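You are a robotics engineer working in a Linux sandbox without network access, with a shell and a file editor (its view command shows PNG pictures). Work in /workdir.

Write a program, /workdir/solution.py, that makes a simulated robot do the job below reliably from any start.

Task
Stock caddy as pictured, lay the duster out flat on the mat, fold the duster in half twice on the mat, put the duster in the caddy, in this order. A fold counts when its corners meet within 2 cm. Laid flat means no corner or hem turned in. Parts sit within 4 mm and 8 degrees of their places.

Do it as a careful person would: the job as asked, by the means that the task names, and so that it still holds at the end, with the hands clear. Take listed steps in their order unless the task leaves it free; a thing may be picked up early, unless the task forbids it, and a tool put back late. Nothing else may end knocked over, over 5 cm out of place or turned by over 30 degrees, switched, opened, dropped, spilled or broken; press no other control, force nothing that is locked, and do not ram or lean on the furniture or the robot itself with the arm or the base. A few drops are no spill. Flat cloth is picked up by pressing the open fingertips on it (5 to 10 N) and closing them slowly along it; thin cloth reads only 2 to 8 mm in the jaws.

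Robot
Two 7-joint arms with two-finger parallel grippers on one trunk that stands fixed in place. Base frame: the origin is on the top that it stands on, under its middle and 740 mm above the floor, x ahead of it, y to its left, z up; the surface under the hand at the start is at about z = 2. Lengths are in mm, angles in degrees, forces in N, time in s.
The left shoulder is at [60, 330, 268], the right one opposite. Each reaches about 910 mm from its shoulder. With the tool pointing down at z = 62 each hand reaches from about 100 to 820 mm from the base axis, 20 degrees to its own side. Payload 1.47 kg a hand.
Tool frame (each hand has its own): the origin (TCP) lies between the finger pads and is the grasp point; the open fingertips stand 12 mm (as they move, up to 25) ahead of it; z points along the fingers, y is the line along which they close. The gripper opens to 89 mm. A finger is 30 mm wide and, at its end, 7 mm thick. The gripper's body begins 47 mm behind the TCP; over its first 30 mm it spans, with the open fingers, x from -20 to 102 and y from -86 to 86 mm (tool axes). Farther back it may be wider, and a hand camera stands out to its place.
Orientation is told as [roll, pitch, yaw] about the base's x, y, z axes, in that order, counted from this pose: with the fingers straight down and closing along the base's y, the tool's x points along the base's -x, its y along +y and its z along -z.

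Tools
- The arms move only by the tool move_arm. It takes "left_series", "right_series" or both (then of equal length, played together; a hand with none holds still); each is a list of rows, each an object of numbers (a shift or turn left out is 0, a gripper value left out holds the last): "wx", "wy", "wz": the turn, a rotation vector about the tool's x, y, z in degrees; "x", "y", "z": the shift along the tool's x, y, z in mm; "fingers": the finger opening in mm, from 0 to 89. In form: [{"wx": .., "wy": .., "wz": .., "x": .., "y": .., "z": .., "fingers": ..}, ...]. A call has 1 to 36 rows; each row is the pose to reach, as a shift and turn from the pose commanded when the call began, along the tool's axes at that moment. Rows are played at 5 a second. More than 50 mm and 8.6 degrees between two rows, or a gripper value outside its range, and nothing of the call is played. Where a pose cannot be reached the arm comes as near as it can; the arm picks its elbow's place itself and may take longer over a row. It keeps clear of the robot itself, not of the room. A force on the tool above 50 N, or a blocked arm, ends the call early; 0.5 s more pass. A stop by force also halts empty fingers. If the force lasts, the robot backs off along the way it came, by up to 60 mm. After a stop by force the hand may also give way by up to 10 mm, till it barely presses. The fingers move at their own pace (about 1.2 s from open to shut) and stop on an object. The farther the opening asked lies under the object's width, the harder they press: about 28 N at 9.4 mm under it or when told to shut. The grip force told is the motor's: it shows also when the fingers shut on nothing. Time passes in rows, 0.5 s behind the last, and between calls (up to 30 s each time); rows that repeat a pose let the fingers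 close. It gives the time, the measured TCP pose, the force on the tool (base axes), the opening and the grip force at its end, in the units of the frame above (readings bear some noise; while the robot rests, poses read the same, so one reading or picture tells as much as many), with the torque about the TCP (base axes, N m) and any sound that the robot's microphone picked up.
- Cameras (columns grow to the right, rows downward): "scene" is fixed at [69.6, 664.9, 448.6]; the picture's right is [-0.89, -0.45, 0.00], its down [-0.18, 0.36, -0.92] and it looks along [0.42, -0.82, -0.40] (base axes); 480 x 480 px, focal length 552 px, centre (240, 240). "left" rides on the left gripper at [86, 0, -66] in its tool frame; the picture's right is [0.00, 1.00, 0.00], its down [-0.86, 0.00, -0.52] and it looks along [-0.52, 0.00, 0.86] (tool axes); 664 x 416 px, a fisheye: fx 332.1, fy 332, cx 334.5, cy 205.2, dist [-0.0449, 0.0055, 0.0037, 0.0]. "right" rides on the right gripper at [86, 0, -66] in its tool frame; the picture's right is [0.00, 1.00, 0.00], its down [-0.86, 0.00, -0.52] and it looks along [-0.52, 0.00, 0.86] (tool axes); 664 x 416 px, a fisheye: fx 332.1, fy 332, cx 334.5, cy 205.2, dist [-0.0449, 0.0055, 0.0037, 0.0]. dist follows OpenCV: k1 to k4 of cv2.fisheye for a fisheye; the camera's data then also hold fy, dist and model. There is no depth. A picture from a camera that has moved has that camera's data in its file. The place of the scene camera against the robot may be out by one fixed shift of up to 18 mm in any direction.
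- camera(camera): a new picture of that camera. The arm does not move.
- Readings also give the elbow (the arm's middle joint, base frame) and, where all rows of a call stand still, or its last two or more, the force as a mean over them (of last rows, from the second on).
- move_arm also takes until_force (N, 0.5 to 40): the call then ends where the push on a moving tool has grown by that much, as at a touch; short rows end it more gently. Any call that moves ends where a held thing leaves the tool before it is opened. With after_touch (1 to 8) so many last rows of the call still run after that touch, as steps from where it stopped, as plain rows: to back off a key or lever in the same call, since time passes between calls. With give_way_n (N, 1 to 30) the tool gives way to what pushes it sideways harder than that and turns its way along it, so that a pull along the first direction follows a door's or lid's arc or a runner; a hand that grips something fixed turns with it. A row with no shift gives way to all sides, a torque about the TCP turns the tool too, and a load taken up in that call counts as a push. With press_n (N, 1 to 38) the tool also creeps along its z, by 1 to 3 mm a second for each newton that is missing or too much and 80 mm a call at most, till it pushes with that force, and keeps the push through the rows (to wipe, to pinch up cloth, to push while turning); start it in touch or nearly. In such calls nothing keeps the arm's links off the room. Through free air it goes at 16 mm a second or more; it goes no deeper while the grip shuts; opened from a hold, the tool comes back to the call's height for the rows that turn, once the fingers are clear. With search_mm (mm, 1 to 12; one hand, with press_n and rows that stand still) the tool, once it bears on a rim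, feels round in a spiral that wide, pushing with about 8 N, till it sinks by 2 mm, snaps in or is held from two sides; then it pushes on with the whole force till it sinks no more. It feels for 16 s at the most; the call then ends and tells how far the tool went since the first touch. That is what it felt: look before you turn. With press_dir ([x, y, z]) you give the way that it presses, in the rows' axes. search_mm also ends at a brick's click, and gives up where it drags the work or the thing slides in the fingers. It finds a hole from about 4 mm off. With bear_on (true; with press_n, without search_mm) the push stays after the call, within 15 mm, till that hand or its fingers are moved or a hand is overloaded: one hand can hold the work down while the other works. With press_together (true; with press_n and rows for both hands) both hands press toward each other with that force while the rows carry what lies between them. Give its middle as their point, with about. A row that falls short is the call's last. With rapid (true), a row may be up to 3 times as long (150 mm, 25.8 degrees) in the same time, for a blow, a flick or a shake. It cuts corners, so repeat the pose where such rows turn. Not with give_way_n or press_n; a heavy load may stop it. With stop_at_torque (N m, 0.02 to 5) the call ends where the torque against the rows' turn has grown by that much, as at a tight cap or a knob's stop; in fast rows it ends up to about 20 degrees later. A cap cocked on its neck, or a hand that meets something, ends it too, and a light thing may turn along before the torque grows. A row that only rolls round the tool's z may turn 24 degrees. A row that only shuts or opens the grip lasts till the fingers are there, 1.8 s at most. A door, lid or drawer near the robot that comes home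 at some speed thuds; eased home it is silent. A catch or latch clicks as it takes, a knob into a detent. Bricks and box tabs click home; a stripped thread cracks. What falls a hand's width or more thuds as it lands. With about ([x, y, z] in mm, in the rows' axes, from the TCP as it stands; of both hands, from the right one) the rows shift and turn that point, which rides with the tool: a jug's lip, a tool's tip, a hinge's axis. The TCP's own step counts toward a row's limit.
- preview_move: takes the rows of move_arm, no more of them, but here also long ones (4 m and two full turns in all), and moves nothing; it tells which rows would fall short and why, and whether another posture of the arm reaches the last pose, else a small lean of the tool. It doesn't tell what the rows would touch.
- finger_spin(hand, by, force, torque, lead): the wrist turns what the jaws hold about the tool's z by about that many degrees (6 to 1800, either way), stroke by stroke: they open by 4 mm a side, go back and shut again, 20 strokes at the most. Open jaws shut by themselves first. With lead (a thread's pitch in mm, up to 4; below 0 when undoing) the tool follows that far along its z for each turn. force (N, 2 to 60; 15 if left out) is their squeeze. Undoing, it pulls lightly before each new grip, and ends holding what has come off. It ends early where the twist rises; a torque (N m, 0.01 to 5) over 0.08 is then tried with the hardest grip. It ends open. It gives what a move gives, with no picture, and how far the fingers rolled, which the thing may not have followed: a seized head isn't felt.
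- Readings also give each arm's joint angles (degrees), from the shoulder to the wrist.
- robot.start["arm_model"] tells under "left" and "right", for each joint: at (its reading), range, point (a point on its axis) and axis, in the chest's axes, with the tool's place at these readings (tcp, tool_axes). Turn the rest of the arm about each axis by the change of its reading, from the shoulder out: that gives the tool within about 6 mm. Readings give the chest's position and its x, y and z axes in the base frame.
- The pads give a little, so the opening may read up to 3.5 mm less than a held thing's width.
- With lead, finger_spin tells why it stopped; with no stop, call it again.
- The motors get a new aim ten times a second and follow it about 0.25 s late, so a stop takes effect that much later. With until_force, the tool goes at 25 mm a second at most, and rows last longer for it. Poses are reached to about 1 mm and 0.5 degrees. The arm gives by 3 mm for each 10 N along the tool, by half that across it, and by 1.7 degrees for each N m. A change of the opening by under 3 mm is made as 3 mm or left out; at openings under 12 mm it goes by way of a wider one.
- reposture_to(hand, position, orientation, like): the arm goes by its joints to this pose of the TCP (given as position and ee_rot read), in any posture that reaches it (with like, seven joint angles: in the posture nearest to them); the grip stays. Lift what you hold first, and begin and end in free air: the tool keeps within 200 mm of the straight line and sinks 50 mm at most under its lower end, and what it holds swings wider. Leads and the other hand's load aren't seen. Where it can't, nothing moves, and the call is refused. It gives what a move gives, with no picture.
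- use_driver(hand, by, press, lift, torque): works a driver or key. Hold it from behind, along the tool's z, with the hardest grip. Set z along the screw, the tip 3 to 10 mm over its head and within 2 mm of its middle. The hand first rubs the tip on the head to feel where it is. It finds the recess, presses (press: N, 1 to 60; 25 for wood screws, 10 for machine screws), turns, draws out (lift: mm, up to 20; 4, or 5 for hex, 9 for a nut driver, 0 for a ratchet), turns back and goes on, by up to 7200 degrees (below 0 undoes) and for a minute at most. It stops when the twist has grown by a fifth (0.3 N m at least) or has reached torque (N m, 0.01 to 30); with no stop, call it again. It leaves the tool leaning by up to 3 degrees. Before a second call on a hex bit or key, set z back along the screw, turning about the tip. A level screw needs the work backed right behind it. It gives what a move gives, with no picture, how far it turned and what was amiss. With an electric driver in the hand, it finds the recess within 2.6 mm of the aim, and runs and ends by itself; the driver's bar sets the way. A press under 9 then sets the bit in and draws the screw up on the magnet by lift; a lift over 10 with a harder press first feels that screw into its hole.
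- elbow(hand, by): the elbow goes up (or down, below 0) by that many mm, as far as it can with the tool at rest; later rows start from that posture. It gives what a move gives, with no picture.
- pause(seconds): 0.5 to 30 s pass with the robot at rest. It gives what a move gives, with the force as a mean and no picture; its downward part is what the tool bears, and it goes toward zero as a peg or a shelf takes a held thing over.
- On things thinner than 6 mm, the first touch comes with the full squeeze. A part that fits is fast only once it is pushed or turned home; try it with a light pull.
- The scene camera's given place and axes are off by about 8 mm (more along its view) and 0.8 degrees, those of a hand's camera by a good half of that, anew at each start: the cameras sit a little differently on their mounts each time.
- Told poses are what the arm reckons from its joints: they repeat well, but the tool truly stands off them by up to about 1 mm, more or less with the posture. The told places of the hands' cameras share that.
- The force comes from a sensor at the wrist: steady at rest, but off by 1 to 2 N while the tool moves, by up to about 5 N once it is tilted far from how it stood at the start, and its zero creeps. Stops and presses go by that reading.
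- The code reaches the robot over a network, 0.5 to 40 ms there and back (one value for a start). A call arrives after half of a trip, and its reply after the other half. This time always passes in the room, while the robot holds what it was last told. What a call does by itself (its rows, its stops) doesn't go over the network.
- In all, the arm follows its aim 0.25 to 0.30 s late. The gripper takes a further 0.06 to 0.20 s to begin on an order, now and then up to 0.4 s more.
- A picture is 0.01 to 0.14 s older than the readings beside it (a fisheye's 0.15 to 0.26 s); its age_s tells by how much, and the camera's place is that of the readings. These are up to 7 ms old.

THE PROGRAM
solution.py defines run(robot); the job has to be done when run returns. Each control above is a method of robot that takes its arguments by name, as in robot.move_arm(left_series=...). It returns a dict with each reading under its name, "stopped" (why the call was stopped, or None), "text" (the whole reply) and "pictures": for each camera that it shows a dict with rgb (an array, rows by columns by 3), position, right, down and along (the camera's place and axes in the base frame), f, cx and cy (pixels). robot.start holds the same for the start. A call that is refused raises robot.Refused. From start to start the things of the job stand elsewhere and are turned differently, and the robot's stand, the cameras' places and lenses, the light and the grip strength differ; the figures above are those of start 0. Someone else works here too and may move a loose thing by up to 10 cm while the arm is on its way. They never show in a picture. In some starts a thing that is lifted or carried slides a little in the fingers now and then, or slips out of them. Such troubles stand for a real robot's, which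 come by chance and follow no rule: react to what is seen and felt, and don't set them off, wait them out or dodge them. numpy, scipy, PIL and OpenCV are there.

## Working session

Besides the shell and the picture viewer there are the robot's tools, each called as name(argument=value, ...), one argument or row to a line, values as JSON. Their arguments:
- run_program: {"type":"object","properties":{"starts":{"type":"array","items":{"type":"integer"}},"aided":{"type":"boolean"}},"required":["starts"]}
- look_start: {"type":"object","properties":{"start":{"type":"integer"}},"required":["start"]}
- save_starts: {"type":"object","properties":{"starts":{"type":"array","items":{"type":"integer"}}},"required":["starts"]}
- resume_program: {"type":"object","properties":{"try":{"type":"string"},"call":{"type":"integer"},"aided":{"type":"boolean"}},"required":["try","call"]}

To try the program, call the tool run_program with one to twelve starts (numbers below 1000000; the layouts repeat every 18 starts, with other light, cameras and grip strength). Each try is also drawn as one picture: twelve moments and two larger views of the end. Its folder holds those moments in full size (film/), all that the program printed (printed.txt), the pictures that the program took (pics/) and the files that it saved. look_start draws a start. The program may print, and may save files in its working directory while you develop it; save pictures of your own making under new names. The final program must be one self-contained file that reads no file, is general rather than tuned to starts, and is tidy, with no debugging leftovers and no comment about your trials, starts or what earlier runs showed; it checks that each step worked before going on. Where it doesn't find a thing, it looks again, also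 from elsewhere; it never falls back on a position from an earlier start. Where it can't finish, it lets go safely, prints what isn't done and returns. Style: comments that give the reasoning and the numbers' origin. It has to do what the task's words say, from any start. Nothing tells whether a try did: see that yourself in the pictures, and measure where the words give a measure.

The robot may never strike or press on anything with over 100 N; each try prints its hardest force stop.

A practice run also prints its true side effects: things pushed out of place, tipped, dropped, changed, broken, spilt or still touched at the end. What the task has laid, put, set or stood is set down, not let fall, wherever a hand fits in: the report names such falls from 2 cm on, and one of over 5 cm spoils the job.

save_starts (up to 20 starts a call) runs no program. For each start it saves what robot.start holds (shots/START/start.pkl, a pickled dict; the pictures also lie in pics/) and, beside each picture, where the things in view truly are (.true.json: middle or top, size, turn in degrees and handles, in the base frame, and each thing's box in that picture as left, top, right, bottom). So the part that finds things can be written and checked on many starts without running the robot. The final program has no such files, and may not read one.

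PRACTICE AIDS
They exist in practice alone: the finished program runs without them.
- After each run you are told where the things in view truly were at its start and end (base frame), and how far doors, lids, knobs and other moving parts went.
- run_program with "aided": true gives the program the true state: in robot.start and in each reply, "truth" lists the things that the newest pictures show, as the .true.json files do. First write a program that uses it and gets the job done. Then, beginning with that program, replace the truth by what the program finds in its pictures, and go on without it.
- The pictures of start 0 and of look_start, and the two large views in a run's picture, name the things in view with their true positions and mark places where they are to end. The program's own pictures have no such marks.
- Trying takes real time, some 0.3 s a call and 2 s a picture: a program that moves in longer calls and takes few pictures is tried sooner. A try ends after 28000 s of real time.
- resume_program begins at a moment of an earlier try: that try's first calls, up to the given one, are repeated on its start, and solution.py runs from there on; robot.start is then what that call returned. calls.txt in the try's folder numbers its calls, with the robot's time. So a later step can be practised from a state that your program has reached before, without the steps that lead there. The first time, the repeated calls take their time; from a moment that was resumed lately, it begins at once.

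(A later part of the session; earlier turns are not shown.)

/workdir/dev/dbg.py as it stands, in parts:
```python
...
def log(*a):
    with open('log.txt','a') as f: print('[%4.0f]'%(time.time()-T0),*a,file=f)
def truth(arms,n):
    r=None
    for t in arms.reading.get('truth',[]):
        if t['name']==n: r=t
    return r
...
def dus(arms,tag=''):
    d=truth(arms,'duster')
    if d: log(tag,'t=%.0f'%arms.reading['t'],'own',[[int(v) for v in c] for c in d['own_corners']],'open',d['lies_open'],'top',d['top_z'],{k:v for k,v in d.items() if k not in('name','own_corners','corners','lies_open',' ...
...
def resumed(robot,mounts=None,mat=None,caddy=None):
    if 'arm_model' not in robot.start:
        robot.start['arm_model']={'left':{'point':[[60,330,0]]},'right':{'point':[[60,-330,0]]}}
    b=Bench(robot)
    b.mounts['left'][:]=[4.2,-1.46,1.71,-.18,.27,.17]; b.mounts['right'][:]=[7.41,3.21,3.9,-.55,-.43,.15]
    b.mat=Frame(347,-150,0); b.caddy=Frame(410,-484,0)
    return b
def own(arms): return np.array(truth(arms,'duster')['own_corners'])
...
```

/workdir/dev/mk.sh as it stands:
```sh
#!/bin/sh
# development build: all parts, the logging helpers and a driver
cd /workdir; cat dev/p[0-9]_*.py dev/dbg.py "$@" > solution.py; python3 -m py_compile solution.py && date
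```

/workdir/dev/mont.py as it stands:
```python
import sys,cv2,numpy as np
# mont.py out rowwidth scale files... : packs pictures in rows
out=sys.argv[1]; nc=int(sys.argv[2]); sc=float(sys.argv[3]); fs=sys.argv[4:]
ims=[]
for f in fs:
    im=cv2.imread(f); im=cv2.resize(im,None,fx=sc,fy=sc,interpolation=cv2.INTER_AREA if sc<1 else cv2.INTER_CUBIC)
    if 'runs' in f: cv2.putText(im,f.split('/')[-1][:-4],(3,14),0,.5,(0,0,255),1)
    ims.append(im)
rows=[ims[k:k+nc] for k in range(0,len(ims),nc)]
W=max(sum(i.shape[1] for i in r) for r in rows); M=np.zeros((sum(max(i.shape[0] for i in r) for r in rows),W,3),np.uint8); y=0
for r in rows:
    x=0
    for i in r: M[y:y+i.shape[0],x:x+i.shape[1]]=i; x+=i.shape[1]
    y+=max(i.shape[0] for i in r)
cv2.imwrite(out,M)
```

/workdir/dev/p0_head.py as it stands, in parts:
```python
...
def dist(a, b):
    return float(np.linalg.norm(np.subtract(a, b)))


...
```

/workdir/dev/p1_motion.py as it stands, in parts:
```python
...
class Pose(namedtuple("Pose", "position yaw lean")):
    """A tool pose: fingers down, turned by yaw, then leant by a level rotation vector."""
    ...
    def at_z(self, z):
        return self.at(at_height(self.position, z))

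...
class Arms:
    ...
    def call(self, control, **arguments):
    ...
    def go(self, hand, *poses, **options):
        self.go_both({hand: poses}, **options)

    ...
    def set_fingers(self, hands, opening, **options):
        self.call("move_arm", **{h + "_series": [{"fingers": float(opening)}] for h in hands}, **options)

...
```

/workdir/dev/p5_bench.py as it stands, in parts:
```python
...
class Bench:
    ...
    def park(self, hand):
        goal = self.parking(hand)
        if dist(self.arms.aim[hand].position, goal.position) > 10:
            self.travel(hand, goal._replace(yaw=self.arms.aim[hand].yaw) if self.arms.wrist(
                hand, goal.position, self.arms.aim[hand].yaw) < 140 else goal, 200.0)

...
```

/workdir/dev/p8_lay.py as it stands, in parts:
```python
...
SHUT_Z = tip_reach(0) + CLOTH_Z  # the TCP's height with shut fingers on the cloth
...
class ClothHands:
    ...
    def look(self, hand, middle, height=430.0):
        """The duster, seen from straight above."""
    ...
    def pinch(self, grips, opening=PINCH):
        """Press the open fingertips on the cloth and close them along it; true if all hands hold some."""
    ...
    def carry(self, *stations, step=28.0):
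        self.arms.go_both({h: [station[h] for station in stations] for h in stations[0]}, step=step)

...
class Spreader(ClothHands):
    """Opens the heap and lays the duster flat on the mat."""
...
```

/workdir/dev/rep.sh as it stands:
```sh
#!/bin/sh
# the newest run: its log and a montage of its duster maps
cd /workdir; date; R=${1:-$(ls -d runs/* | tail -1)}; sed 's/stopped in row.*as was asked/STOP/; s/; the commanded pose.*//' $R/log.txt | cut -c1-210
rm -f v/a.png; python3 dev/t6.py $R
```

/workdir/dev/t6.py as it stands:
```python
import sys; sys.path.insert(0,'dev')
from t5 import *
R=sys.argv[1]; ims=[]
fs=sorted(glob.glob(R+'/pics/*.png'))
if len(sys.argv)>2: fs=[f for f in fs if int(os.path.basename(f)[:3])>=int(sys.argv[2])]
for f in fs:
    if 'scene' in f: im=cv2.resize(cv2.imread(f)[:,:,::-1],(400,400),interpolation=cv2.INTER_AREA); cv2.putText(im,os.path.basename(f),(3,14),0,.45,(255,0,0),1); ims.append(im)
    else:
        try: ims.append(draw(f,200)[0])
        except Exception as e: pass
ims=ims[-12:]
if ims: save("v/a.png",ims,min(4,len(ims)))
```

```bash
cd /workdir; cat > dev/c16.py <<'E'
def lay1(f,yaw,x=330,lean=(0,0)):
    a=f.arms
    f.carry({"right": a.aim["right"].at_z(200)}, {"right": Pose([x, 165, 400], yaw,lean)})
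    a.call("pause", seconds=0.5); dus(a,'hanging %s'%yaw); a.call('camera',camera='scene')
    f.carry(*({"right": Pose([x, y, z], yaw,lean)} for y, z in ((165, 385), (-170, 65), (-200, SHUT_Z + 20))))
    s=f.look("left", (x, 0)); f.bench.park('left')
    return s
def run(robot):
    b=resumed(robot); a=b.arms; f=Spreader(b)
    lay1(f,-265)
    a.go('right',Pose([330,-100,300],-265))
    lay1(f,-180)
E
dev/mk.sh dev/c16.py
```

```text
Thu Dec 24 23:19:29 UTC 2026
```

resume_program(
  try="020_start0",
  call=144,
  aided=true,
)

```text
start 0: the program ran to its end; ended at 304 s after 18 calls; force stops 0; side effects: duster is still touched; picture: runs/037_start0/film.png
truly, at the start (base frame, mm): screen spray middle [449.0, 274.0, 58.0], turned 85.0 degrees; swab tube middle [626.0, 182.0, 45.0], turned -84.0 degrees; air blower middle [498.0, 130.0, 54.0], turned -149.0 degrees; keyboard brush middle [426.0, 58.0, 48.0], turned -137.0 degrees; putty pot middle [402.0, 115.0, 30.0], turned 148.0 degrees; duster middle [184.0, 205.0, 17.0], its own corners [[280.0, 258.0, 1.0], [250.0, 203.0, 29.0], [96.0, 129.0, 1.0], [108.0, 250.0, 17.0]], 25% lying open; mat top [347.0, -150.0, 2.0], turned -90.0 degrees; caddy top [288.0, -475.0, 4.0], turned -90.0 degrees; leaflet middle [643.0, -158.0, 133.0], turned -89.0 degrees
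truly, at the end (base frame, mm): duster middle [360.0, -69.0, 14.0], its own corners [[306.0, -200.0, 34.0], [354.0, 32.0, 21.0], [361.0, 43.0, 3.0], [344.0, -54.0, 8.0]], 33% lying open; mat top [347.0, -150.0, 2.0], turned -90.0 degrees; caddy top [284.0, -483.0, 4.0], turned -90.0 degrees; caddy middle [313.0, -483.0, 15.0], turned -90.0 degrees; leaflet middle [643.0, -158.0, 133.0], turned -89.0 degrees; red t-shirt middle [348.0, 587.0, 30.0], its own corners (two of the hem, then the upper outer ends) [[313.0, 598.0, 2.0], [323.0, 656.0, 2.0], [304.0, 619.0, 23.0], [383.0, 587.0, 2.0]], the middle of its top edge [381.0, 651.0, 2.0], 21% lying open
```

```bash
cd /workdir; dev/rep.sh
```

```text
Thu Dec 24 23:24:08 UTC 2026
[  92] hanging -265 t=270 own [[327, 188, 385], [308, 167, 152], [323, 136, 59], [287, 95, 215]] open 0.12 top 387.0 
[ 136] LOOK area 0.48 t=280 own [[327, -178, 35], [253, -21, 2], [351, 67, 1], [332, -107, 2]] open 0.49 top 38.0 
[ 136] [(array([ 300., -213.]), 96, 1.5), (array([ 353., -236.]), 61, 6.9), (array([438., -40.]), 135, 4.1), (array([350.,  64.]), 85, 0.6), (array([252., -23.]), 99, 1.1)]
[ 172] hanging -180 t=291 own [[306, 166, 385], [330, 211, 128], [346, 163, 58], [380, 136, 206]] open 0.1 top 388.0 
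[ 198] LOOK area 0.32 t=300 own [[306, -200, 34], [354, 32, 21], [361, 43, 3], [344, -54, 8]] open 0.33 top 40.0 
[ 198] [(array([ 322., -194.]), 90, 0.3), (array([ 373., -199.]), 109, 2.7), (array([432.,  -1.]), 122, 2.8), (array([390.,  65.]), 93, 2.1), (array([370.,  67.]), 89, 3.8), (array([304.,  25.]), 96, 0.8)]
```

View /workdir/v/a.png

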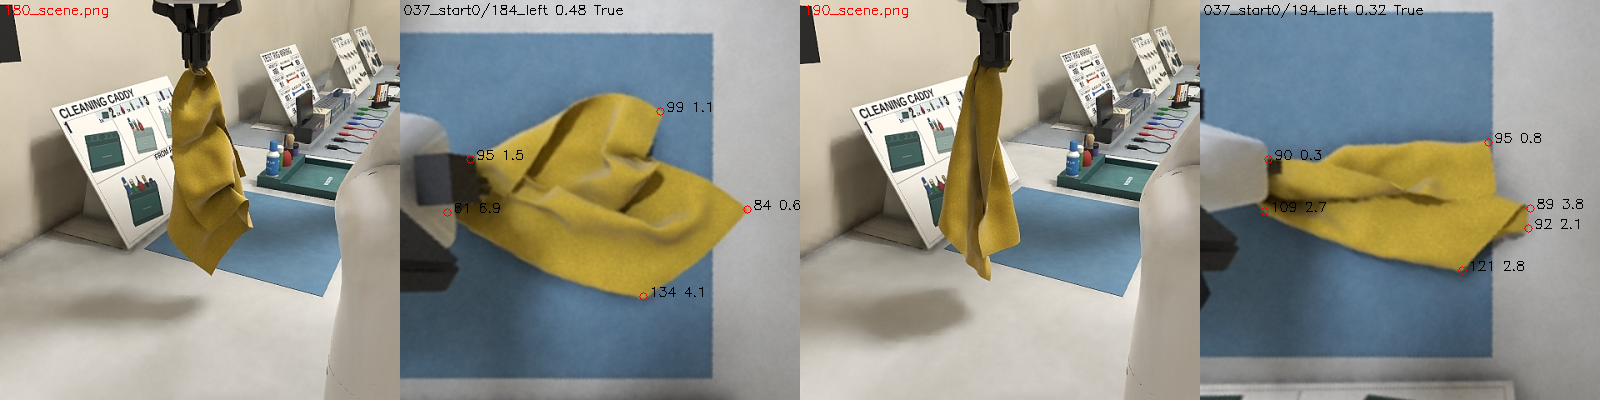

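```bash
cd /workdir; tail -2 runs/034_start0/calls.txt; cat > dev/c17.py <<'E'
def pw(a,tag):
    o=own(a); log(tag,'t %.0f'%a.reading['t'],o.astype(int).tolist(),'AB %.0f DC %.0f AD %.0f BC %.0f AC %.0f BD %.0f'%tuple(dist(o[i],o[j]) for i,j in ((0,3),(1,2),(0,1),(3,2),(0,2),(3,1))),'top',truth(a,'duster')['top_z'])
def run(robot):
    b=resumed(robot); a=b.arms; f=Spreader(b); h='right'
    b.park('left')
    if not f.pinch({h:Pose([405,-120,SHUT_Z+2],-180)},45): b.look(h); return
    f.carry({h:Pose([405,-120,175],-180)},step=20); pw(a,'top'); a.call('camera',camera='scene')
    f.carry(*({h:Pose([380,y,z],-180)} for y,z in ((-50,175),(-80,145),(-190,48),(-215,36))),step=20); pw(a,'down'); b.look(h)
    a.set_fingers([h],20); pw(a,'opened')
    a.go(h,a.aim[h].at_z(130)); pw(a,'up'); a.call('camera',camera='scene')
    f.look(h,(380,-150),250)
E
dev/mk.sh dev/c17.py
```

```text
232 421.5 s pause
233 421.5 s camera
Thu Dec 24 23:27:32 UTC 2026
```

resume_program(
  try="034_start0",
  call=233,
  aided=true,
)

```text
start 0: the program ran to its end; ended at 454 s after 19 calls; force stops 0; side effects: none; picture: runs/038_start0/film.png
truly, at the start (base frame, mm): screen spray middle [449.0, 274.0, 58.0], turned 85.0 degrees; swab tube middle [626.0, 182.0, 45.0], turned -84.0 degrees; air blower middle [498.0, 130.0, 54.0], turned -149.0 degrees; keyboard brush middle [426.0, 58.0, 48.0], turned -137.0 degrees; putty pot middle [402.0, 115.0, 30.0], turned 148.0 degrees; duster middle [184.0, 205.0, 17.0], its own corners [[280.0, 258.0, 1.0], [250.0, 203.0, 29.0], [96.0, 129.0, 1.0], [108.0, 250.0, 17.0]], 25% lying open; mat top [347.0, -150.0, 2.0], turned -90.0 degrees; caddy top [288.0, -475.0, 4.0], turned -90.0 degrees; leaflet middle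 [643.0, -158.0, 133.0], turned -89.0 degrees
truly, at the end (base frame, mm): screen spray middle [410.0, -394.0, 62.0], turned 60.0 degrees; swab tube middle [410.0, -439.0, 49.0], turned -114.0 degrees; air blower middle [409.0, -488.0, 58.0], turned -157.0 degrees; keyboard brush middle [410.0, -536.0, 52.0], turned -167.0 degrees; putty pot middle [410.0, -576.0, 34.0], turned 118.0 degrees; duster middle [383.0, -139.0, 15.0], its own corners [[398.0, -199.0, 4.0], [409.0, -53.0, 2.0], [330.0, -85.0, 7.0], [331.0, -103.0, 4.0]], 24% lying open; mat top [347.0, -150.0, 2.0], turned -90.0 degrees; caddy top [284.0, -483.0, 4.0], turned -90.0 degrees; leaflet middle [643.0, -158.0, 133.0], turned -89.0 degrees; caddy middle [313.0, -483.0, 15.0], turned -90.0 degrees
```

```bash
cd /workdir; dev/rep.sh; R=$(ls -d runs/* | tail -1); python3 dev/mont.py v/b.png 2 1 $(ls $R/pics/*.png | tail -4)
```

```text
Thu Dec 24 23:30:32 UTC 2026
[  63] level {'right': -0.2} [7.3]
[  87] pinched 4.9s t=439.0 right [406.4, -119.1, 28.7] [-0.2, 0.0, -179.9] F [-0.5, -0.8, 7.9] open 10.5 28.1 q [27, 10, 4, 142, -1, 26, 32] 
[  93] eased t=440.5 right [405.2, -119.4, 30.1] [-0.1, -0.2, -179.9] F [-0.2, 0.1, 0.8] open 10.1 27.6 q [27, 10, 4, 142, -1, 27, 32] 
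[  93]  t=440 own [[349, -250, 7], [354, -18, 2], [357, 12, 3], [344, -230, 3]] open 0.45 top 26.0 
[ 102] top t 443 [[373, -238, 5], [397, -43, 2], [364, -117, 17], [357, -130, 33]] AB 113 DC 82 AD 196 BC 22 AC 122 BD 101 top 163.0
[ 118] down t 447 [[398, -200, 5], [409, -53, 2], [331, -87, 11], [333, -104, 4]] AB 116 DC 86 AD 147 BC 18 AC 132 BD 92 top 51.0
[ 125] opened t 449 [[398, -199, 5], [409, -53, 2], [330, -86, 7], [331, -103, 4]] AB 117 DC 86 AD 146 BC 17 AC 132 BD 93 top 50.0
[ 127] up t 450 [[398, -199, 4], [409, -53, 2], [330, -85, 7], [331, -103, 4]] AB 117 DC 85 AD 146 BC 18 AC 133 BD 93 top 50.0
[ 133] LOOK area 0.25 t=454 own [[398, -199, 4], [409, -53, 2], [330, -85, 7], [331, -103, 4]] open 0.24 top 50.0 
[ 133] [(array([ 315., -228.]), 86, 1.2), (array([ 444., -153.]), 135, 4.6), (array([432., -37.]), 81, 3.4), (array([334., -82.]), 122, 3.9)]
```

```bash
cd /workdir; ls; ls dev; wc -l dev/p*.py dev/dbg.py; cat dev/mk.sh; cat dev/rep.sh; cat dev/c17.py
```

```text
__pycache__
dev
pics
runs
shots
solution.py
start0
v
base0.py
c1.py
c10.py
c11.py
c12.py
c13.py
c14.py
c15.py
c16.py
c17.py
c2.py
c3.py
c4.py
c5.py
c6.py
c7.py
c8.py
c9.py
dbg.py
e1.py
e2.py
e3.py
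e4.py
e5.py
e6.py
geo.py
lib.py
mk.sh
mont.py
p0_head.py
p1_motion.py
p2_view.py
p3_fix.py
p4_items.py
p5_bench.py
p6_stock.py
p7_sheet.py
p8_lay.py
rep.sh
t1.py
t2.py
t3.py
t4.py
t5.py
t6.py
t7.py
   58 dev/p0_head.py
  234 dev/p1_motion.py
  159 dev/p2_view.py
  132 dev/p3_fix.py
  121 dev/p4_items.py
  101 dev/p5_bench.py
  190 dev/p6_stock.py
   92 dev/p7_sheet.py
  180 dev/p8_lay.py
   90 dev/dbg.py
 1357 total
#!/bin/sh
# development build: all parts, the logging helpers and a driver
cd /workdir; cat dev/p[0-9]_*.py dev/dbg.py "$@" > solution.py; python3 -m py_compile solution.py && date
#!/bin/sh
# the newest run: its log and a montage of its duster maps
cd /workdir; date; R=${1:-$(ls -d runs/* | tail -1)}; sed 's/stopped in row.*as was asked/STOP/; s/; the commanded pose.*//' $R/log.txt | cut -c1-210
rm -f v/a.png; python3 dev/t6.py $R
def pw(a,tag):
    o=own(a); log(tag,'t %.0f'%a.reading['t'],o.astype(int).tolist(),'AB %.0f DC %.0f AD %.0f BC %.0f AC %.0f BD %.0f'%tuple(dist(o[i],o[j]) for i,j in ((0,3),(1,2),(0,1),(3,2),(0,2),(3,1))),'top',truth(a,'duster')['top_z'])
def run(robot):
    b=resumed(robot); a=b.arms; f=Spreader(b); h='right'
    b.park('left')
    if not f.pinch({h:Pose([405,-120,SHUT_Z+2],-180)},45): b.look(h); return
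    f.carry({h:Pose([405,-120,175],-180)},step=20); pw(a,'top'); a.call('camera',camera='scene')
    f.carry(*({h:Pose([380,y,z],-180)} for y,z in ((-50,175),(-80,145),(-190,48),(-215,36))),step=20); pw(a,'down'); b.look(h)
    a.set_fingers([h],20); pw(a,'opened')
    a.go(h,a.aim[h].at_z(130)); pw(a,'up'); a.call('camera',camera='scene')
    f.look(h,(380,-150),250)
```

```bash
cd /workdir; cat dev/p0_head.py dev/p1_motion.py
```

```text
"""Stock the cleaning caddy, lay the duster flat, fold it twice and put it in the caddy.

Lengths are in mm, angles in degrees, forces in N, all in the base frame.
"""
from collections import namedtuple

import cv2
import numpy as np
from scipy import ndimage
from scipy.optimize import least_squares, minimize
from scipy.spatial.transform import Rotation

HANDS = ("left", "right")
UP = np.array([0.0, 0.0, 1.0])


class Trouble(Exception):
    """A step that did not work out."""


def unit(v):
    v = np.asarray(v, float)
    return v / (np.linalg.norm(v, axis=-1, keepdims=True) + 1e-12)


def dist(a, b):
    return float(np.linalg.norm(np.subtract(a, b)))


def heading(v):
    return float(np.degrees(np.arctan2(v[1], v[0])))


def bearing(angle):
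    """The level unit vector with that heading."""
    return np.array([np.cos(np.radians(angle)), np.sin(np.radians(angle))])


def leftward(v):
    """A level vector turned by a quarter turn to the left."""
    v = np.asarray(v, float)
    return np.stack([-v[..., 1], v[..., 0]], -1)


def wrap(angle, about=0.0, period=360.0):
    return about + (angle - about + period / 2) % period - period / 2


def at_height(xy, z):
    xy = np.asarray(xy, float)[..., :2]
    return np.concatenate([xy, np.broadcast_to(z, xy.shape[:-1])[..., None]], -1)


def turn(vector):
    """The rotation matrix of a rotation vector in degrees."""
    return Rotation.from_rotvec(np.asarray(vector, float), degrees=True).as_matrix()


# ---------------------------------------------------------------------------------------------
# Poses and motion
# ---------------------------------------------------------------------------------------------

TOOL_DOWN = np.diag([-1.0, 1.0, -1.0])    # the tool's axes at roll = pitch = yaw = 0
CAMERA_AT = np.array([86.0, 0.0, -66.0])  # a hand camera in its tool frame
CAMERA_TILT = 31.0                        # it looks this far across the tool's z
ROW_TURN = 8.0                            # a row may turn 8.6 degrees
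WRIST_RANGE = 165.0                       # the last joint ends at 175 degrees
OPEN = 89.0
# From the arm model: the sixth joint lies 247 mm behind the TCP and 76 mm aside, toward the base,
# and the elbow's range lets it be 139 to 648 mm from the shoulder.
WRIST_BEHIND, WRIST_OFFSET, STRETCH = 247.0, 76.0, (135.0, 640.0)
SHOULDER_Z, UPPER_ARM, FOREARM = 268.0, 298.0, 351.0


class Pose(namedtuple("Pose", "position yaw lean")):
    """A tool pose: fingers down, turned by yaw, then leant by a level rotation vector."""

    def __new__(cls, position, yaw, lean=(0.0, 0.0)):
        return super().__new__(cls, np.array(position, float), float(yaw), np.array(lean, float))

    @property
    def axes(self):
        return turn([*self.lean, 0.0]) @ turn([0.0, 0.0, self.yaw]) @ TOOL_DOWN

    @classmethod
    def from_axes(cls, position, axes):
        pivot = np.cross(-UP, axes[:, 2])
        angle = np.degrees(np.arctan2(np.linalg.norm(pivot), -axes[2, 2]))
        lean = angle * unit(pivot)
        return cls(position, heading(-(turn(-lean) @ axes)[:, 0]), lean[:2])

    def moved(self, shift):
        return Pose(self.position + shift, self.yaw, self.lean)

    def at(self, position):
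        return Pose(position, self.yaw, self.lean)

    def at_z(self, z):
        return self.at(at_height(self.position, z))

    def toward(self, other, share):
        return Pose(*(a + share * (b - a) for a, b in zip(self, other)))


def lean_toward(direction, angle):
    """The lean that makes the fingers point that far toward a level direction."""
    return -angle * leftward(unit(np.asarray(direction)[:2]))


def camera_pose(camera, yaw, tilt=CAMERA_TILT):
    """The tool pose that puts its camera at a point; with the full tilt it looks straight down."""
    pose = Pose(camera, yaw, lean_toward(bearing(yaw), -tilt))
    return pose.moved(-pose.axes @ CAMERA_AT)


def tip_reach(opening):
    """How far the fingertips stand ahead of the TCP: 12 when open, 25 when shut, along an arc."""
    return float(np.interp(opening, [0, 20, 40, 60, 75, 89], [25.0, 24.5, 23.0, 20.0, 16.5, 12.0]))


class Arms:
    """Both arms, driven by absolute poses; keeps the newest readings."""

    def __init__(self, robot):
        self.robot = robot
        self.reading = dict(robot.start)
        self.stopped = None
        self.base = {h: np.array(robot.start["arm_model"][h]["point"][0][:2]) for h in HANDS}
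        self.aim = {h: self.pose(h) for h in HANDS}  # the pose last commanded, which rows count from

    def call(self, control, **arguments):
        try:
            reply = getattr(self.robot, control)(**arguments)
        except self.robot.Refused as why:
            raise Trouble(f"{control} was refused: {why}") from None
        self.reading.update(reply)
        self.stopped = reply["stopped"]
        return reply

    def opening(self, hand):
        return self.reading[hand + "_opening"]

    def force(self, hand):
        return np.array(self.reading[hand + "_force"])

    def torque(self, hand):
        return np.array(self.reading[hand + "_ft_torque"])

    def radius(self, hand, point):
        return dist(point[:2], self.base[hand])

    def mid_yaw(self, hand, point):
        """The yaw that has the last joint in mid-range: the camera faces away from the arm's base."""
        return heading(point[:2] - self.base[hand]) + (180.0 if hand == "left" else -180.0)

    def wrist(self, hand, point, yaw):
        """About how far from its middle the last joint stands at such a pose."""
        return abs(wrap(yaw - self.mid_yaw(hand, np.asarray(point))))

    def ease(self, hand, pose):
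        """How far a pose is from the limits of the upright arm, in mm or degrees; below 0 it is beyond one."""
        wrist = pose.position - WRIST_BEHIND * pose.axes[:, 2]
        radius = self.radius(hand, wrist)
        stretch = np.hypot(radius - WRIST_OFFSET, wrist[2] - SHOULDER_Z)
        return min(radius - 160, stretch - STRETCH[0], STRETCH[1] - stretch,
                   WRIST_RANGE - self.wrist(hand, wrist, pose.yaw))

    def spheres(self, hand, pose):
        """Middles and radii of spheres round the upright arm; the joints' housings stand out sideways."""
        shoulder = at_height(self.base[hand], SHOULDER_Z)
        flange = pose.position - WRIST_BEHIND * pose.axes[:, 2]
        outward = at_height(unit((flange - shoulder)[:2]), 0.0)
        wrist = flange - WRIST_OFFSET * unit(outward - pose.axes[:, 2] * (outward @ pose.axes[:, 2]))
        stretch, line = dist(wrist, shoulder), unit(wrist - shoulder)
        along = np.clip((stretch ** 2 + UPPER_ARM ** 2 - FOREARM ** 2) / (2 * stretch), -UPPER_ARM, UPPER_ARM)
        elbow = shoulder + along * line + np.sqrt(UPPER_ARM ** 2 - along ** 2) * np.cross(line, np.cross(UP, outward))
        middles = [*np.linspace(shoulder, shoulder - UP * 200, 3), *np.linspace(shoulder, elbow, 4)[1:],
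                   *np.linspace(elbow, wrist, 5)[1:], *np.linspace(flange, pose.position, 4),
                   *(pose.position + pose.axes @ part for part in (CAMERA_AT, (0, 45, -50), (0, -45, -50)))]
        return np.array(middles), np.array([140, 65, 65, 100, 100, 110, 70, 70, 70, 90, 55, 55, 55, 30, 35, 40, 40])

    def gap(self, **poses):
        """The room between the arms, with the hands at these poses or else where they are."""
        (a, ra), (b, rb) = (self.spheres(h, poses.get(h, self.aim[h])) for h in HANDS)
        return float((np.linalg.norm(a[:, None] - b, axis=2) - ra[:, None] - rb).min())

    def pose(self, hand):
        """The measured pose. Its yaw counts whole turns, so that no move winds past the wrist's stop."""
        axes = Rotation.from_euler("xyz", self.reading[hand + "_ee_rot"], degrees=True).as_matrix()
        pose = Pose.from_axes(self.reading[hand + "_position"], axes @ TOOL_DOWN)
        joint = self.reading[hand + "_joint angles"][6] * (1 if hand == "left" else -1)
        return Pose(pose.position, wrap(pose.yaw, self.mid_yaw(hand, pose.position) + joint), pose.lean)

    def unwound(self, hand, pose):
        return Pose(pose.position, wrap(pose.yaw, self.mid_yaw(hand, pose.position)), pose.lean)

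    def rows(self, hand, poses, fingers=None):
        now = self.aim[hand]
        back = now.axes.T
        rows = []
        for pose in poses:
            shift = back @ (pose.position - now.position)
            twist = Rotation.from_matrix(back @ pose.axes).as_rotvec(degrees=True)
            row = dict(zip(("x", "y", "z", "wx", "wy", "wz"), map(float, (*shift, *twist))))
            rows.append(row if fingers is None else dict(row, fingers=float(fingers)))
        return rows

    def follow(self, paths, step=45.0, fingers=None, **options):
        """Move through way poses, {hand: [pose, ...]}, `step` mm a row; two hands keep in step."""
        tracks = {h: [self.aim[h]] for h in paths}
        for goals in zip(*paths.values()):
            legs = {h: (tracks[h][-1], self.unwound(h, goal)) for h, goal in zip(paths, goals)}
            count = int(np.ceil(max(max(
                dist(a.position, b.position) / step,
                np.hypot(b.yaw - a.yaw, dist(a.lean, b.lean) * 1.1) / ROW_TURN, 0.01)
                for a, b in legs.values())))
            for h, (a, b) in legs.items():
                tracks[h] += [a.toward(b, k / count) for k in range(1, count + 1)]
        tracks = {h: track[1:] for h, track in tracks.items()}
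        while True:
            # A call has 36 rows at most, and its turn must stay under half a revolution.
            count = min(36, *(len(track) for track in tracks.values()))
            while any(abs(track[count - 1].yaw - track[0].yaw) > 150 for track in tracks.values()):
                count -= 1
            series = {h + "_series": self.rows(h, track[:count], fingers) for h, track in tracks.items()}
            self.call("move_arm", **series, **options)
            ends = {h: track[count - 1] for h, track in tracks.items()}
            tracks = {h: track[count:] for h, track in tracks.items()}
            self.track_aims(ends)
            if self.stopped or any(self.missed(h, end) for h, end in ends.items()):
                return False
            if not any(tracks.values()):
                return True

    def track_aims(self, goals):
        """The arm ends up to 1 mm beside its aim, at random; so trust the goal, unless it gave up on it."""
        for hand, goal in goals.items():
            now = self.pose(hand)
            goal = Pose(goal.position, wrap(goal.yaw, now.yaw), goal.lean)
            off = self.stopped or dist(now.position, goal.position) > 4 or self.missed(hand, goal)
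            self.aim[hand] = goal.toward(now, 1.0 if off else 0.2)

    def missed(self, hand, goal):
        now = self.pose(hand)
        twist = np.degrees(Rotation.from_matrix(now.axes.T @ goal.axes).magnitude())
        return dist(now.position, goal.position) > 8 or twist > 4

    def go(self, hand, *poses, **options):
        self.go_both({hand: poses}, **options)

    def go_both(self, paths, **options):
        if not self.follow(paths, **options):
            raise Trouble(f"{' and '.join(paths)} hand did not arrive: {self.stopped or 'out of reach'}")

    def can_reach(self, hand, *poses):
        """Ask the robot whether the way through these poses is open to the arm."""
        track = [self.aim[hand]]
        for pose in poses:
            a, b = track[-1], self.unwound(hand, pose)
            count = int(abs(b.yaw - a.yaw) // 60) + 1
            track += [a.toward(b, k / count) for k in range(1, count + 1)]
        reply = self.robot.preview_move(**{hand + "_series": self.rows(hand, track[1:])})
        return "fall short" not in reply["text"]

    def square_up(self, hand):
        """Undo the elbow's drift, which brings joints to their stops and swings the wrist toward the other arm."""
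        joints, pose = self.reading[hand + "_joint angles"], self.aim[hand]
        if abs(joints[2]) > 35 or abs(joints[4]) > 25:
            side = 1 if hand == "left" else -1
            upright = [-side * heading(pose.position[:2] - self.base[hand]), 0.0, 0.0, joints[3], 0.0, joints[5],
                       side * (pose.yaw - self.mid_yaw(hand, pose.position))]
            angles = Rotation.from_matrix(pose.axes @ TOOL_DOWN).as_euler("xyz", degrees=True)
            t=self.reading['t']  #DBG
            try:
                self.call("reposture_to", hand=hand, position=pose.position.tolist(), orientation=angles.tolist(),
                          like=[float(angle) for angle in upright])
            except Trouble as why:
                log(why)  #DBG
                return
            show(self,hand,'squared from %s in %.1f'%(np.round(joints),self.reading['t']-t))  #DBG
            self.track_aims({hand: pose})

    def set_fingers(self, hands, opening, **options):
        self.call("move_arm", **{h + "_series": [{"fingers": float(opening)}] for h in hands}, **options)

    def press(self, rows, force, **options):
        """Play rows, {hand: [row, ...]}, while the tools press along their z; they end where that took them."""
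        reply = self.call("move_arm", **{h + "_series": rows[h] for h in rows}, press_n=force, **options)
        self.aim.update({h: self.pose(h) for h in rows})
        return reply
```

```bash
cd /workdir; cat dev/p7_sheet.py dev/p8_lay.py
```

```text
# ---------------------------------------------------------------------------------------------
# Seeing the duster
# ---------------------------------------------------------------------------------------------

SIDE = 272.0     # the duster is square; measured lying flat
CLOTH_Z = 3.0    # the height of its outline where it lies flat

Corner = namedtuple("Corner", "point inward index angle flaw")


def duster_mask(view):
    return view.colour((36, 60), sat=(0.42, 1.0), val=(0.08, 9.0))


def find_duster(view):
    """The middle of the largest yellow patch on the table, or None."""
    found = patches(TABLE.draw(view, duster_mask(view), 15.0) > 0.5, 4000 / TABLE.cell ** 2)
    return TABLE.points[found[0]].mean(0) if found else None


class Sheet:
    """The duster as a view from above shows it: its outline, its corners and where it lies smooth."""

    def __init__(self, view, middle, z=CLOTH_Z):
        self.view = view
        self.grid = grid = Grid(middle - 300, middle + 300, 1.0)
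        rgb = grid.draw(view, view.rgb, z)
        near = ndimage.binary_dilation(patches(grid.draw(view, duster_mask(view), z) > 0.5, 1)[0], iterations=4)
        # Red less blue, as a share of both, is 0.5 on the cloth in light and shade, and 0 on the table.
        yellow = ndimage.gaussian_filter((rgb[..., 0] - rgb[..., 2]) / (rgb[..., 0] + rgb[..., 2] + 0.02), 0.8)
        self.mask = ndimage.binary_fill_holes(patches(near & (yellow > 0.45 * np.median(yellow[near])), 1)[0])
        self.area = float(self.mask.sum())
        self.middle = grid.points[self.mask].mean(0)
        self.outline = self.evenly(grid.outline(self.mask))
        self.whole = view.sees(at_height(self.outline + 6 * self.outward(), z)).mean() > 0.98
        # Folds and loose layers show as steps in brightness; the weave averages out over 2 mm.
        inside = ndimage.binary_erosion(self.mask, iterations=3).astype(np.float32)
        light = np.log(rgb[..., 0] + 0.02)
        light = ndimage.gaussian_filter(light * inside, 2.0) / (ndimage.gaussian_filter(inside, 2.0) + 1e-6)
        self.relief = np.hypot(*np.gradient(light)) * inside
        self.corners = self.find_corners()

    @staticmethod
    def evenly(points):
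        """A closed outline, smoothed, counterclockwise and with a point every mm."""
        points = ndimage.gaussian_filter1d(points, 1.2, axis=0, mode="wrap")
        if np.sum(leftward(points) * np.roll(points, -1, 0)) < 0:
            points = points[::-1]
        points = np.vstack([points, points[:1]])
        way = np.concatenate([[0], np.cumsum(np.linalg.norm(np.diff(points, axis=0), axis=1))])
        return np.column_stack([np.interp(np.arange(0, way[-1], 1.0), way, points[:, k]) for k in range(2)])

    def at(self, index):
        return self.outline[np.asarray(index, int) % len(self.outline)]

    def along(self, index, span=8):
        return unit(self.at(np.add(index, span)) - self.at(np.subtract(index, span)))

    def outward(self):
        return -leftward(self.along(np.arange(len(self.outline)), 4))

    def line(self, first, last):
        """The line through a stretch of outline: a point, the direction and how far the stretch strays."""
        points = self.at(np.arange(min(first, last), max(first, last)))
        middle = points.mean(0)
        direction = np.linalg.svd(points - middle, full_matrices=False)[2][0]
        direction *= np.sign(direction @ (self.at(last) - self.at(first)))
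        return middle, direction, float(np.std((points - middle) @ leftward(direction)))

    def find_corners(self):
        """The outline's sharp convex bends. `flaw` is small where one looks like the cloth's own corner."""
        index = np.arange(len(self.outline))
        before, after = self.along(index - 7, 6), self.along(index + 7, 6)
        bend = np.degrees(np.arctan2(np.sum(leftward(before) * after, 1), np.sum(before * after, 1)))
        bend = ndimage.gaussian_filter1d(bend, 2.0, mode="wrap")
        corners = []
        for k in np.flatnonzero((bend > 45) & (bend == ndimage.maximum_filter1d(bend, 25, mode="wrap"))):
            (a, u, stray_a), (b, v, stray_b) = self.line(k + 5, k + 32), self.line(k - 5, k - 32)
            angle = np.degrees(np.arccos(np.clip(u @ v, -1, 1)))
            if 40 < angle < 135:
                point = a + u * np.linalg.solve(np.column_stack([u, -v]), b - a)[0]
                blunt = np.linalg.norm(self.at(np.arange(k - 8, k + 9)) - point, axis=1).min()
                flaw = abs(angle - 90) / 12 + max(blunt - 2.0, 0) / 1.5 + max(stray_a, stray_b) / 1.0
                corners.append(Corner(point, unit(u + v), int(k), angle, flaw))
        return corners

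    def roughness(self, point, radius=20.0):
        """The steepest shading round a point, leaving out the worst specks."""
        near = np.linalg.norm(self.grid.points - point, axis=-1) < radius
        return float(np.percentile(self.relief[near], 96))


# ---------------------------------------------------------------------------------------------
# Handling the duster
# ---------------------------------------------------------------------------------------------

PINCH = 30.0        # the opening from which a pleat is pinched up
PINCH_FORCE = 8.0   # within the 5 to 10 N advised
CORNER_INSET = 28.0  # from a corner's tip along its diagonal: both fingertips then stand on the cloth
SHUT_Z = tip_reach(0) + CLOTH_Z  # the TCP's height with shut fingers on the cloth
CLEAR_Z = 130.0     # an empty hand passes over the duster at this height


def other(hand):
    return "left" if hand == "right" else "right"


class ClothHands:
    """The moves that all work on the duster is made of."""

    def __init__(self, bench):
        self.bench, self.arms = bench, bench.arms

    def move(self, hand, goal, least=CLEAR_Z, **options):
        self.bench.travel(hand, goal, self.bench.transit_height(hand, goal, least), **options)

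    def margin(self, hand, pose, opening=OPEN):
        """How far a pose is from the arm's limits, the furniture and the other arm."""
        return min(self.arms.ease(hand, pose), self.bench.room(hand, hand_points(pose, opening)),
                   self.arms.gap(**{hand: pose}))

    def viewpoint(self, hand, eye):
        """The pose for a view from `eye`, or from near it, that is clear of all else and needs least turning."""
        options = []
        for aside in ((0, 0, 0), (70, 0, 0), (70, -70, 0), (70, 70, 0), (140, 0, 0), (140, -100, 0)):
            for yaw in range(0, 360, 15):
                # With this tilt what lies under the camera shows above the picture's middle, clear of the fingers.
                tilt = 23.0 + np.degrees(bearing(yaw) @ aside[:2] / eye[2])
                pose = self.arms.unwound(hand, camera_pose(eye + aside, yaw, tilt))
                options.append((abs(pose.yaw - self.arms.aim[hand].yaw) + 3 * np.linalg.norm(aside)
                                + 30 * max(35 - self.margin(hand, pose), 0), pose))
        return min(options, key=lambda option: option[0])[1]

    def look(self, hand, middle, height=430.0):
        """The duster, seen from straight above."""
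        for _ in range(3):
            self.move(hand, self.viewpoint(hand, at_height(middle, height)), fingers=OPEN)
            view = self.bench.look(hand)
            found = find_duster(view)
            if found is None:
                raise Trouble("the duster is not in view")
            if dist(found, middle[:2]) < 90:
                break
            middle = found
        sheet = Sheet(view, found)
        dus(self.arms,'LOOK area %.2f'%(sheet.area/SIDE**2))  #DBG
        log([(c.point.round(),round(c.angle),round(c.flaw,1)) for c in sheet.corners])  #DBG
        return sheet

    def corner_grip(self, hand, corner):
        """The jaws close across the corner's diagonal, with the camera over the cloth."""
        point = corner.point + CORNER_INSET * corner.inward
        middle = self.arms.mid_yaw(hand, point)
        yaw = np.clip(wrap(heading(-corner.inward), middle), middle - WRIST_RANGE + 10, middle + WRIST_RANGE - 10)
        return Pose(at_height(point, SHUT_Z), yaw)

    def pinch(self, grips, opening=PINCH):
        """Press the open fingertips on the cloth and close them along it; true if all hands hold some."""
        arms = self.arms
        for hand, grip in grips.items():
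            self.move(hand, grip.at_z(CLEAR_Z + 40), fingers=opening)
            arms.square_up(hand)
        arms.go_both({h: [grip.moved(UP * 12)] for h, grip in grips.items()})
        arms.call("pause", seconds=0.5)
        idle = {h: arms.torque(h) for h in grips}
        for hand, grip in grips.items():
            arms.follow({hand: [grip.moved(UP * -8)]}, step=5.0, until_force=2.5)
        self.level(idle, opening)
        # The tiny shifts make these timed rows, of 3 mm each, where plain ones would close at full speed.
        closing = [*np.arange(opening - 3, 11, -3.0), 6.0, 0.0, 0.0, 0.0]
        t=arms.reading['t']  #DBG
        arms.press({h: [{"fingers": float(f), "z": 0.01 * k} for k, f in enumerate(closing)] for h in grips}, PINCH_FORCE)
        for hand in grips: show(arms,hand,'pinched %.1fs'%(arms.reading['t']-t))  #DBG
        # Friction under the fingertips can stall them short of the pleat; they shut once the push is off.
        arms.follow({h: [arms.aim[h].moved(UP * z) for z in (2, 4, 5, 5, 5)] for h in grips}, fingers=0)
        for hand in grips: show(arms,hand,'eased')  #DBG
        dus(arms)  #DBG
        return all(self.holds(hand) for hand in grips)

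    def level(self, idle, opening):
        """Tilt the pressing hands till both fingertips bear: a third of a degree lifts one of them off."""
        arms = self.arms
        tilts = dict.fromkeys(idle, 0.0)
        for _ in range(5):
            arms.press({h: [{"wx": tilt}] * 3 for h, tilt in tilts.items()}, PINCH_FORCE)
            # The load's lever, as a share of the way from the middle to a fingertip.
            uneven = {h: (arms.torque(h) - idle[h]) @ arms.aim[h].axes[:, 0] * 1000 / PINCH_FORCE / (opening / 2 + 3)
                      for h in idle}
            log('level',{h:round(u,2) for h,u in uneven.items()},[arms.force(h)[2] for h in idle])  #DBG
            tilts = {h: float(0.4 * share) if abs(share) > 0.45 else 0.0 for h, share in uneven.items()}
            if not any(tilts.values()):
                break

    def holds(self, hand):
        return self.arms.opening(hand) > 0.9

    def release(self, hands, opening=PINCH):
        """Open the fingers lightly pressed on the cloth, which spreads the pleat out again."""
        arms = self.arms
        arms.press(dict.fromkeys(hands, [{"fingers": float(f)} for f in (0, opening)]), 3.0)
        for hand in hands: show(arms,hand,'released')  #DBG
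        arms.go_both({h: [arms.aim[h].at_z(CLEAR_Z)] for h in hands})
        dus(arms)  #DBG

    def span(self):
        return dist(*(self.arms.aim[h].position[:2] for h in HANDS))

    def both(self, middle, z, line, width, yaws):
        """Poses for both hands `width` apart; `line` is the heading from the right hand to the left."""
        return {h: Pose(at_height(np.asarray(middle) + side * width / 2 * bearing(line), z), yaws[h])
                for h, side in zip(HANDS, (1, -1))}

    def carry(self, *stations, step=28.0):
        self.arms.go_both({h: [station[h] for station in stations] for h in stations[0]}, step=step)

    def tauten(self, most):
        """Draw the hands apart until the cloth between them is just taut; gives their distance."""
        arms = self.arms
        along = at_height(unit((arms.aim["left"].position - arms.aim["right"].position)[:2]), 0.0)
        room = max(most - self.span(), 2.0) / 2
        arms.follow({h: [arms.aim[h].moved(side * room * along)] for h, side in zip(HANDS, (1, -1))},
                    step=2.5, until_force=1.5)
        for hand in HANDS: show(arms,hand,'taut %.0f'%self.span())  #DBG
        return self.span() - (4.0 if arms.stopped else 0.0)


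class Spreader(ClothHands):
    """Opens the heap and lays the duster flat on the mat."""

    def trail(self):
        """Hang the duster from the right hand and draw it out along the table, to the right."""
        arms = self.arms
        x = min(330.0, self.bench.mat.x + 70)
        self.carry({"right": arms.aim["right"].at_z(200)}, {"right": Pose([x, 165, 410], -90)})
        arms.call("pause", seconds=0.5)
        dus(arms,'hanging')  #DBG
        self.carry(*({"right": Pose([x, y, z], -90)} for y, z in ((165, 385), (-170, 45), (-200, SHUT_Z + 6))))
        return self.look("left", (x, 0))

    def hang_askew(self, sheet, tip):
        arms = self.arms
        index = tip.index + 75
        along = sheet.along(index)
        grip = Pose(at_height(sheet.at(index) + 22 * leftward(along), SHUT_Z), wrap(heading(along), 200, 180))
        self.pinch({"left": grip})
        yaws = {h: arms.aim[h].yaw for h in HANDS}
        far = min(480.0, self.bench.mat.x + 175)
        self.carry(self.both((far - 100, 0), 290, 90, self.span(), yaws))
        width = self.tauten(340)
        dus(arms,'askew'); arms.call('camera',camera='scene')  #DBG
        self.carry(self.both((far, 0), 280, 90, width, yaws))
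        arms.call("pause", seconds=0.5)
        self.carry(*(self.both((x, 0), z, 90, width, yaws) for x, z in ((far, 250), (far - 210, 45), (far - 235, SHUT_Z + 6))))
        self.release(["left"])
        return self.look("left", (far - 110, 0))

    def lay_on_mat(self):
        arms, mat = self.arms, self.bench.mat
        yaws = {"left": 255.0, "right": -45.0}
        width = self.span()
        self.carry({h: arms.aim[h].at_z(250) for h in HANDS}, self.both((350, mat.y + 20), 315, 90, width, yaws))
        width = self.tauten(250)
        dus(arms,'hem'); arms.call('camera',camera='scene')  #DBG
        y, end = mat.y + 20, mat.x + 130
        self.carry(self.both((end - 275, y), 315, 90, width, yaws))
        arms.call("pause", seconds=0.5)
        for hand in HANDS: show(arms,hand,'start')  #DBG
        self.carry(*(self.both((x, y), z, 90, width, yaws) for x, z in ((end - 275, 280), (end - 25, 45), (end, SHUT_Z + 6))))
        dus(arms,'laid'); arms.call('camera',camera='scene')  #DBG
        self.release(HANDS)
```

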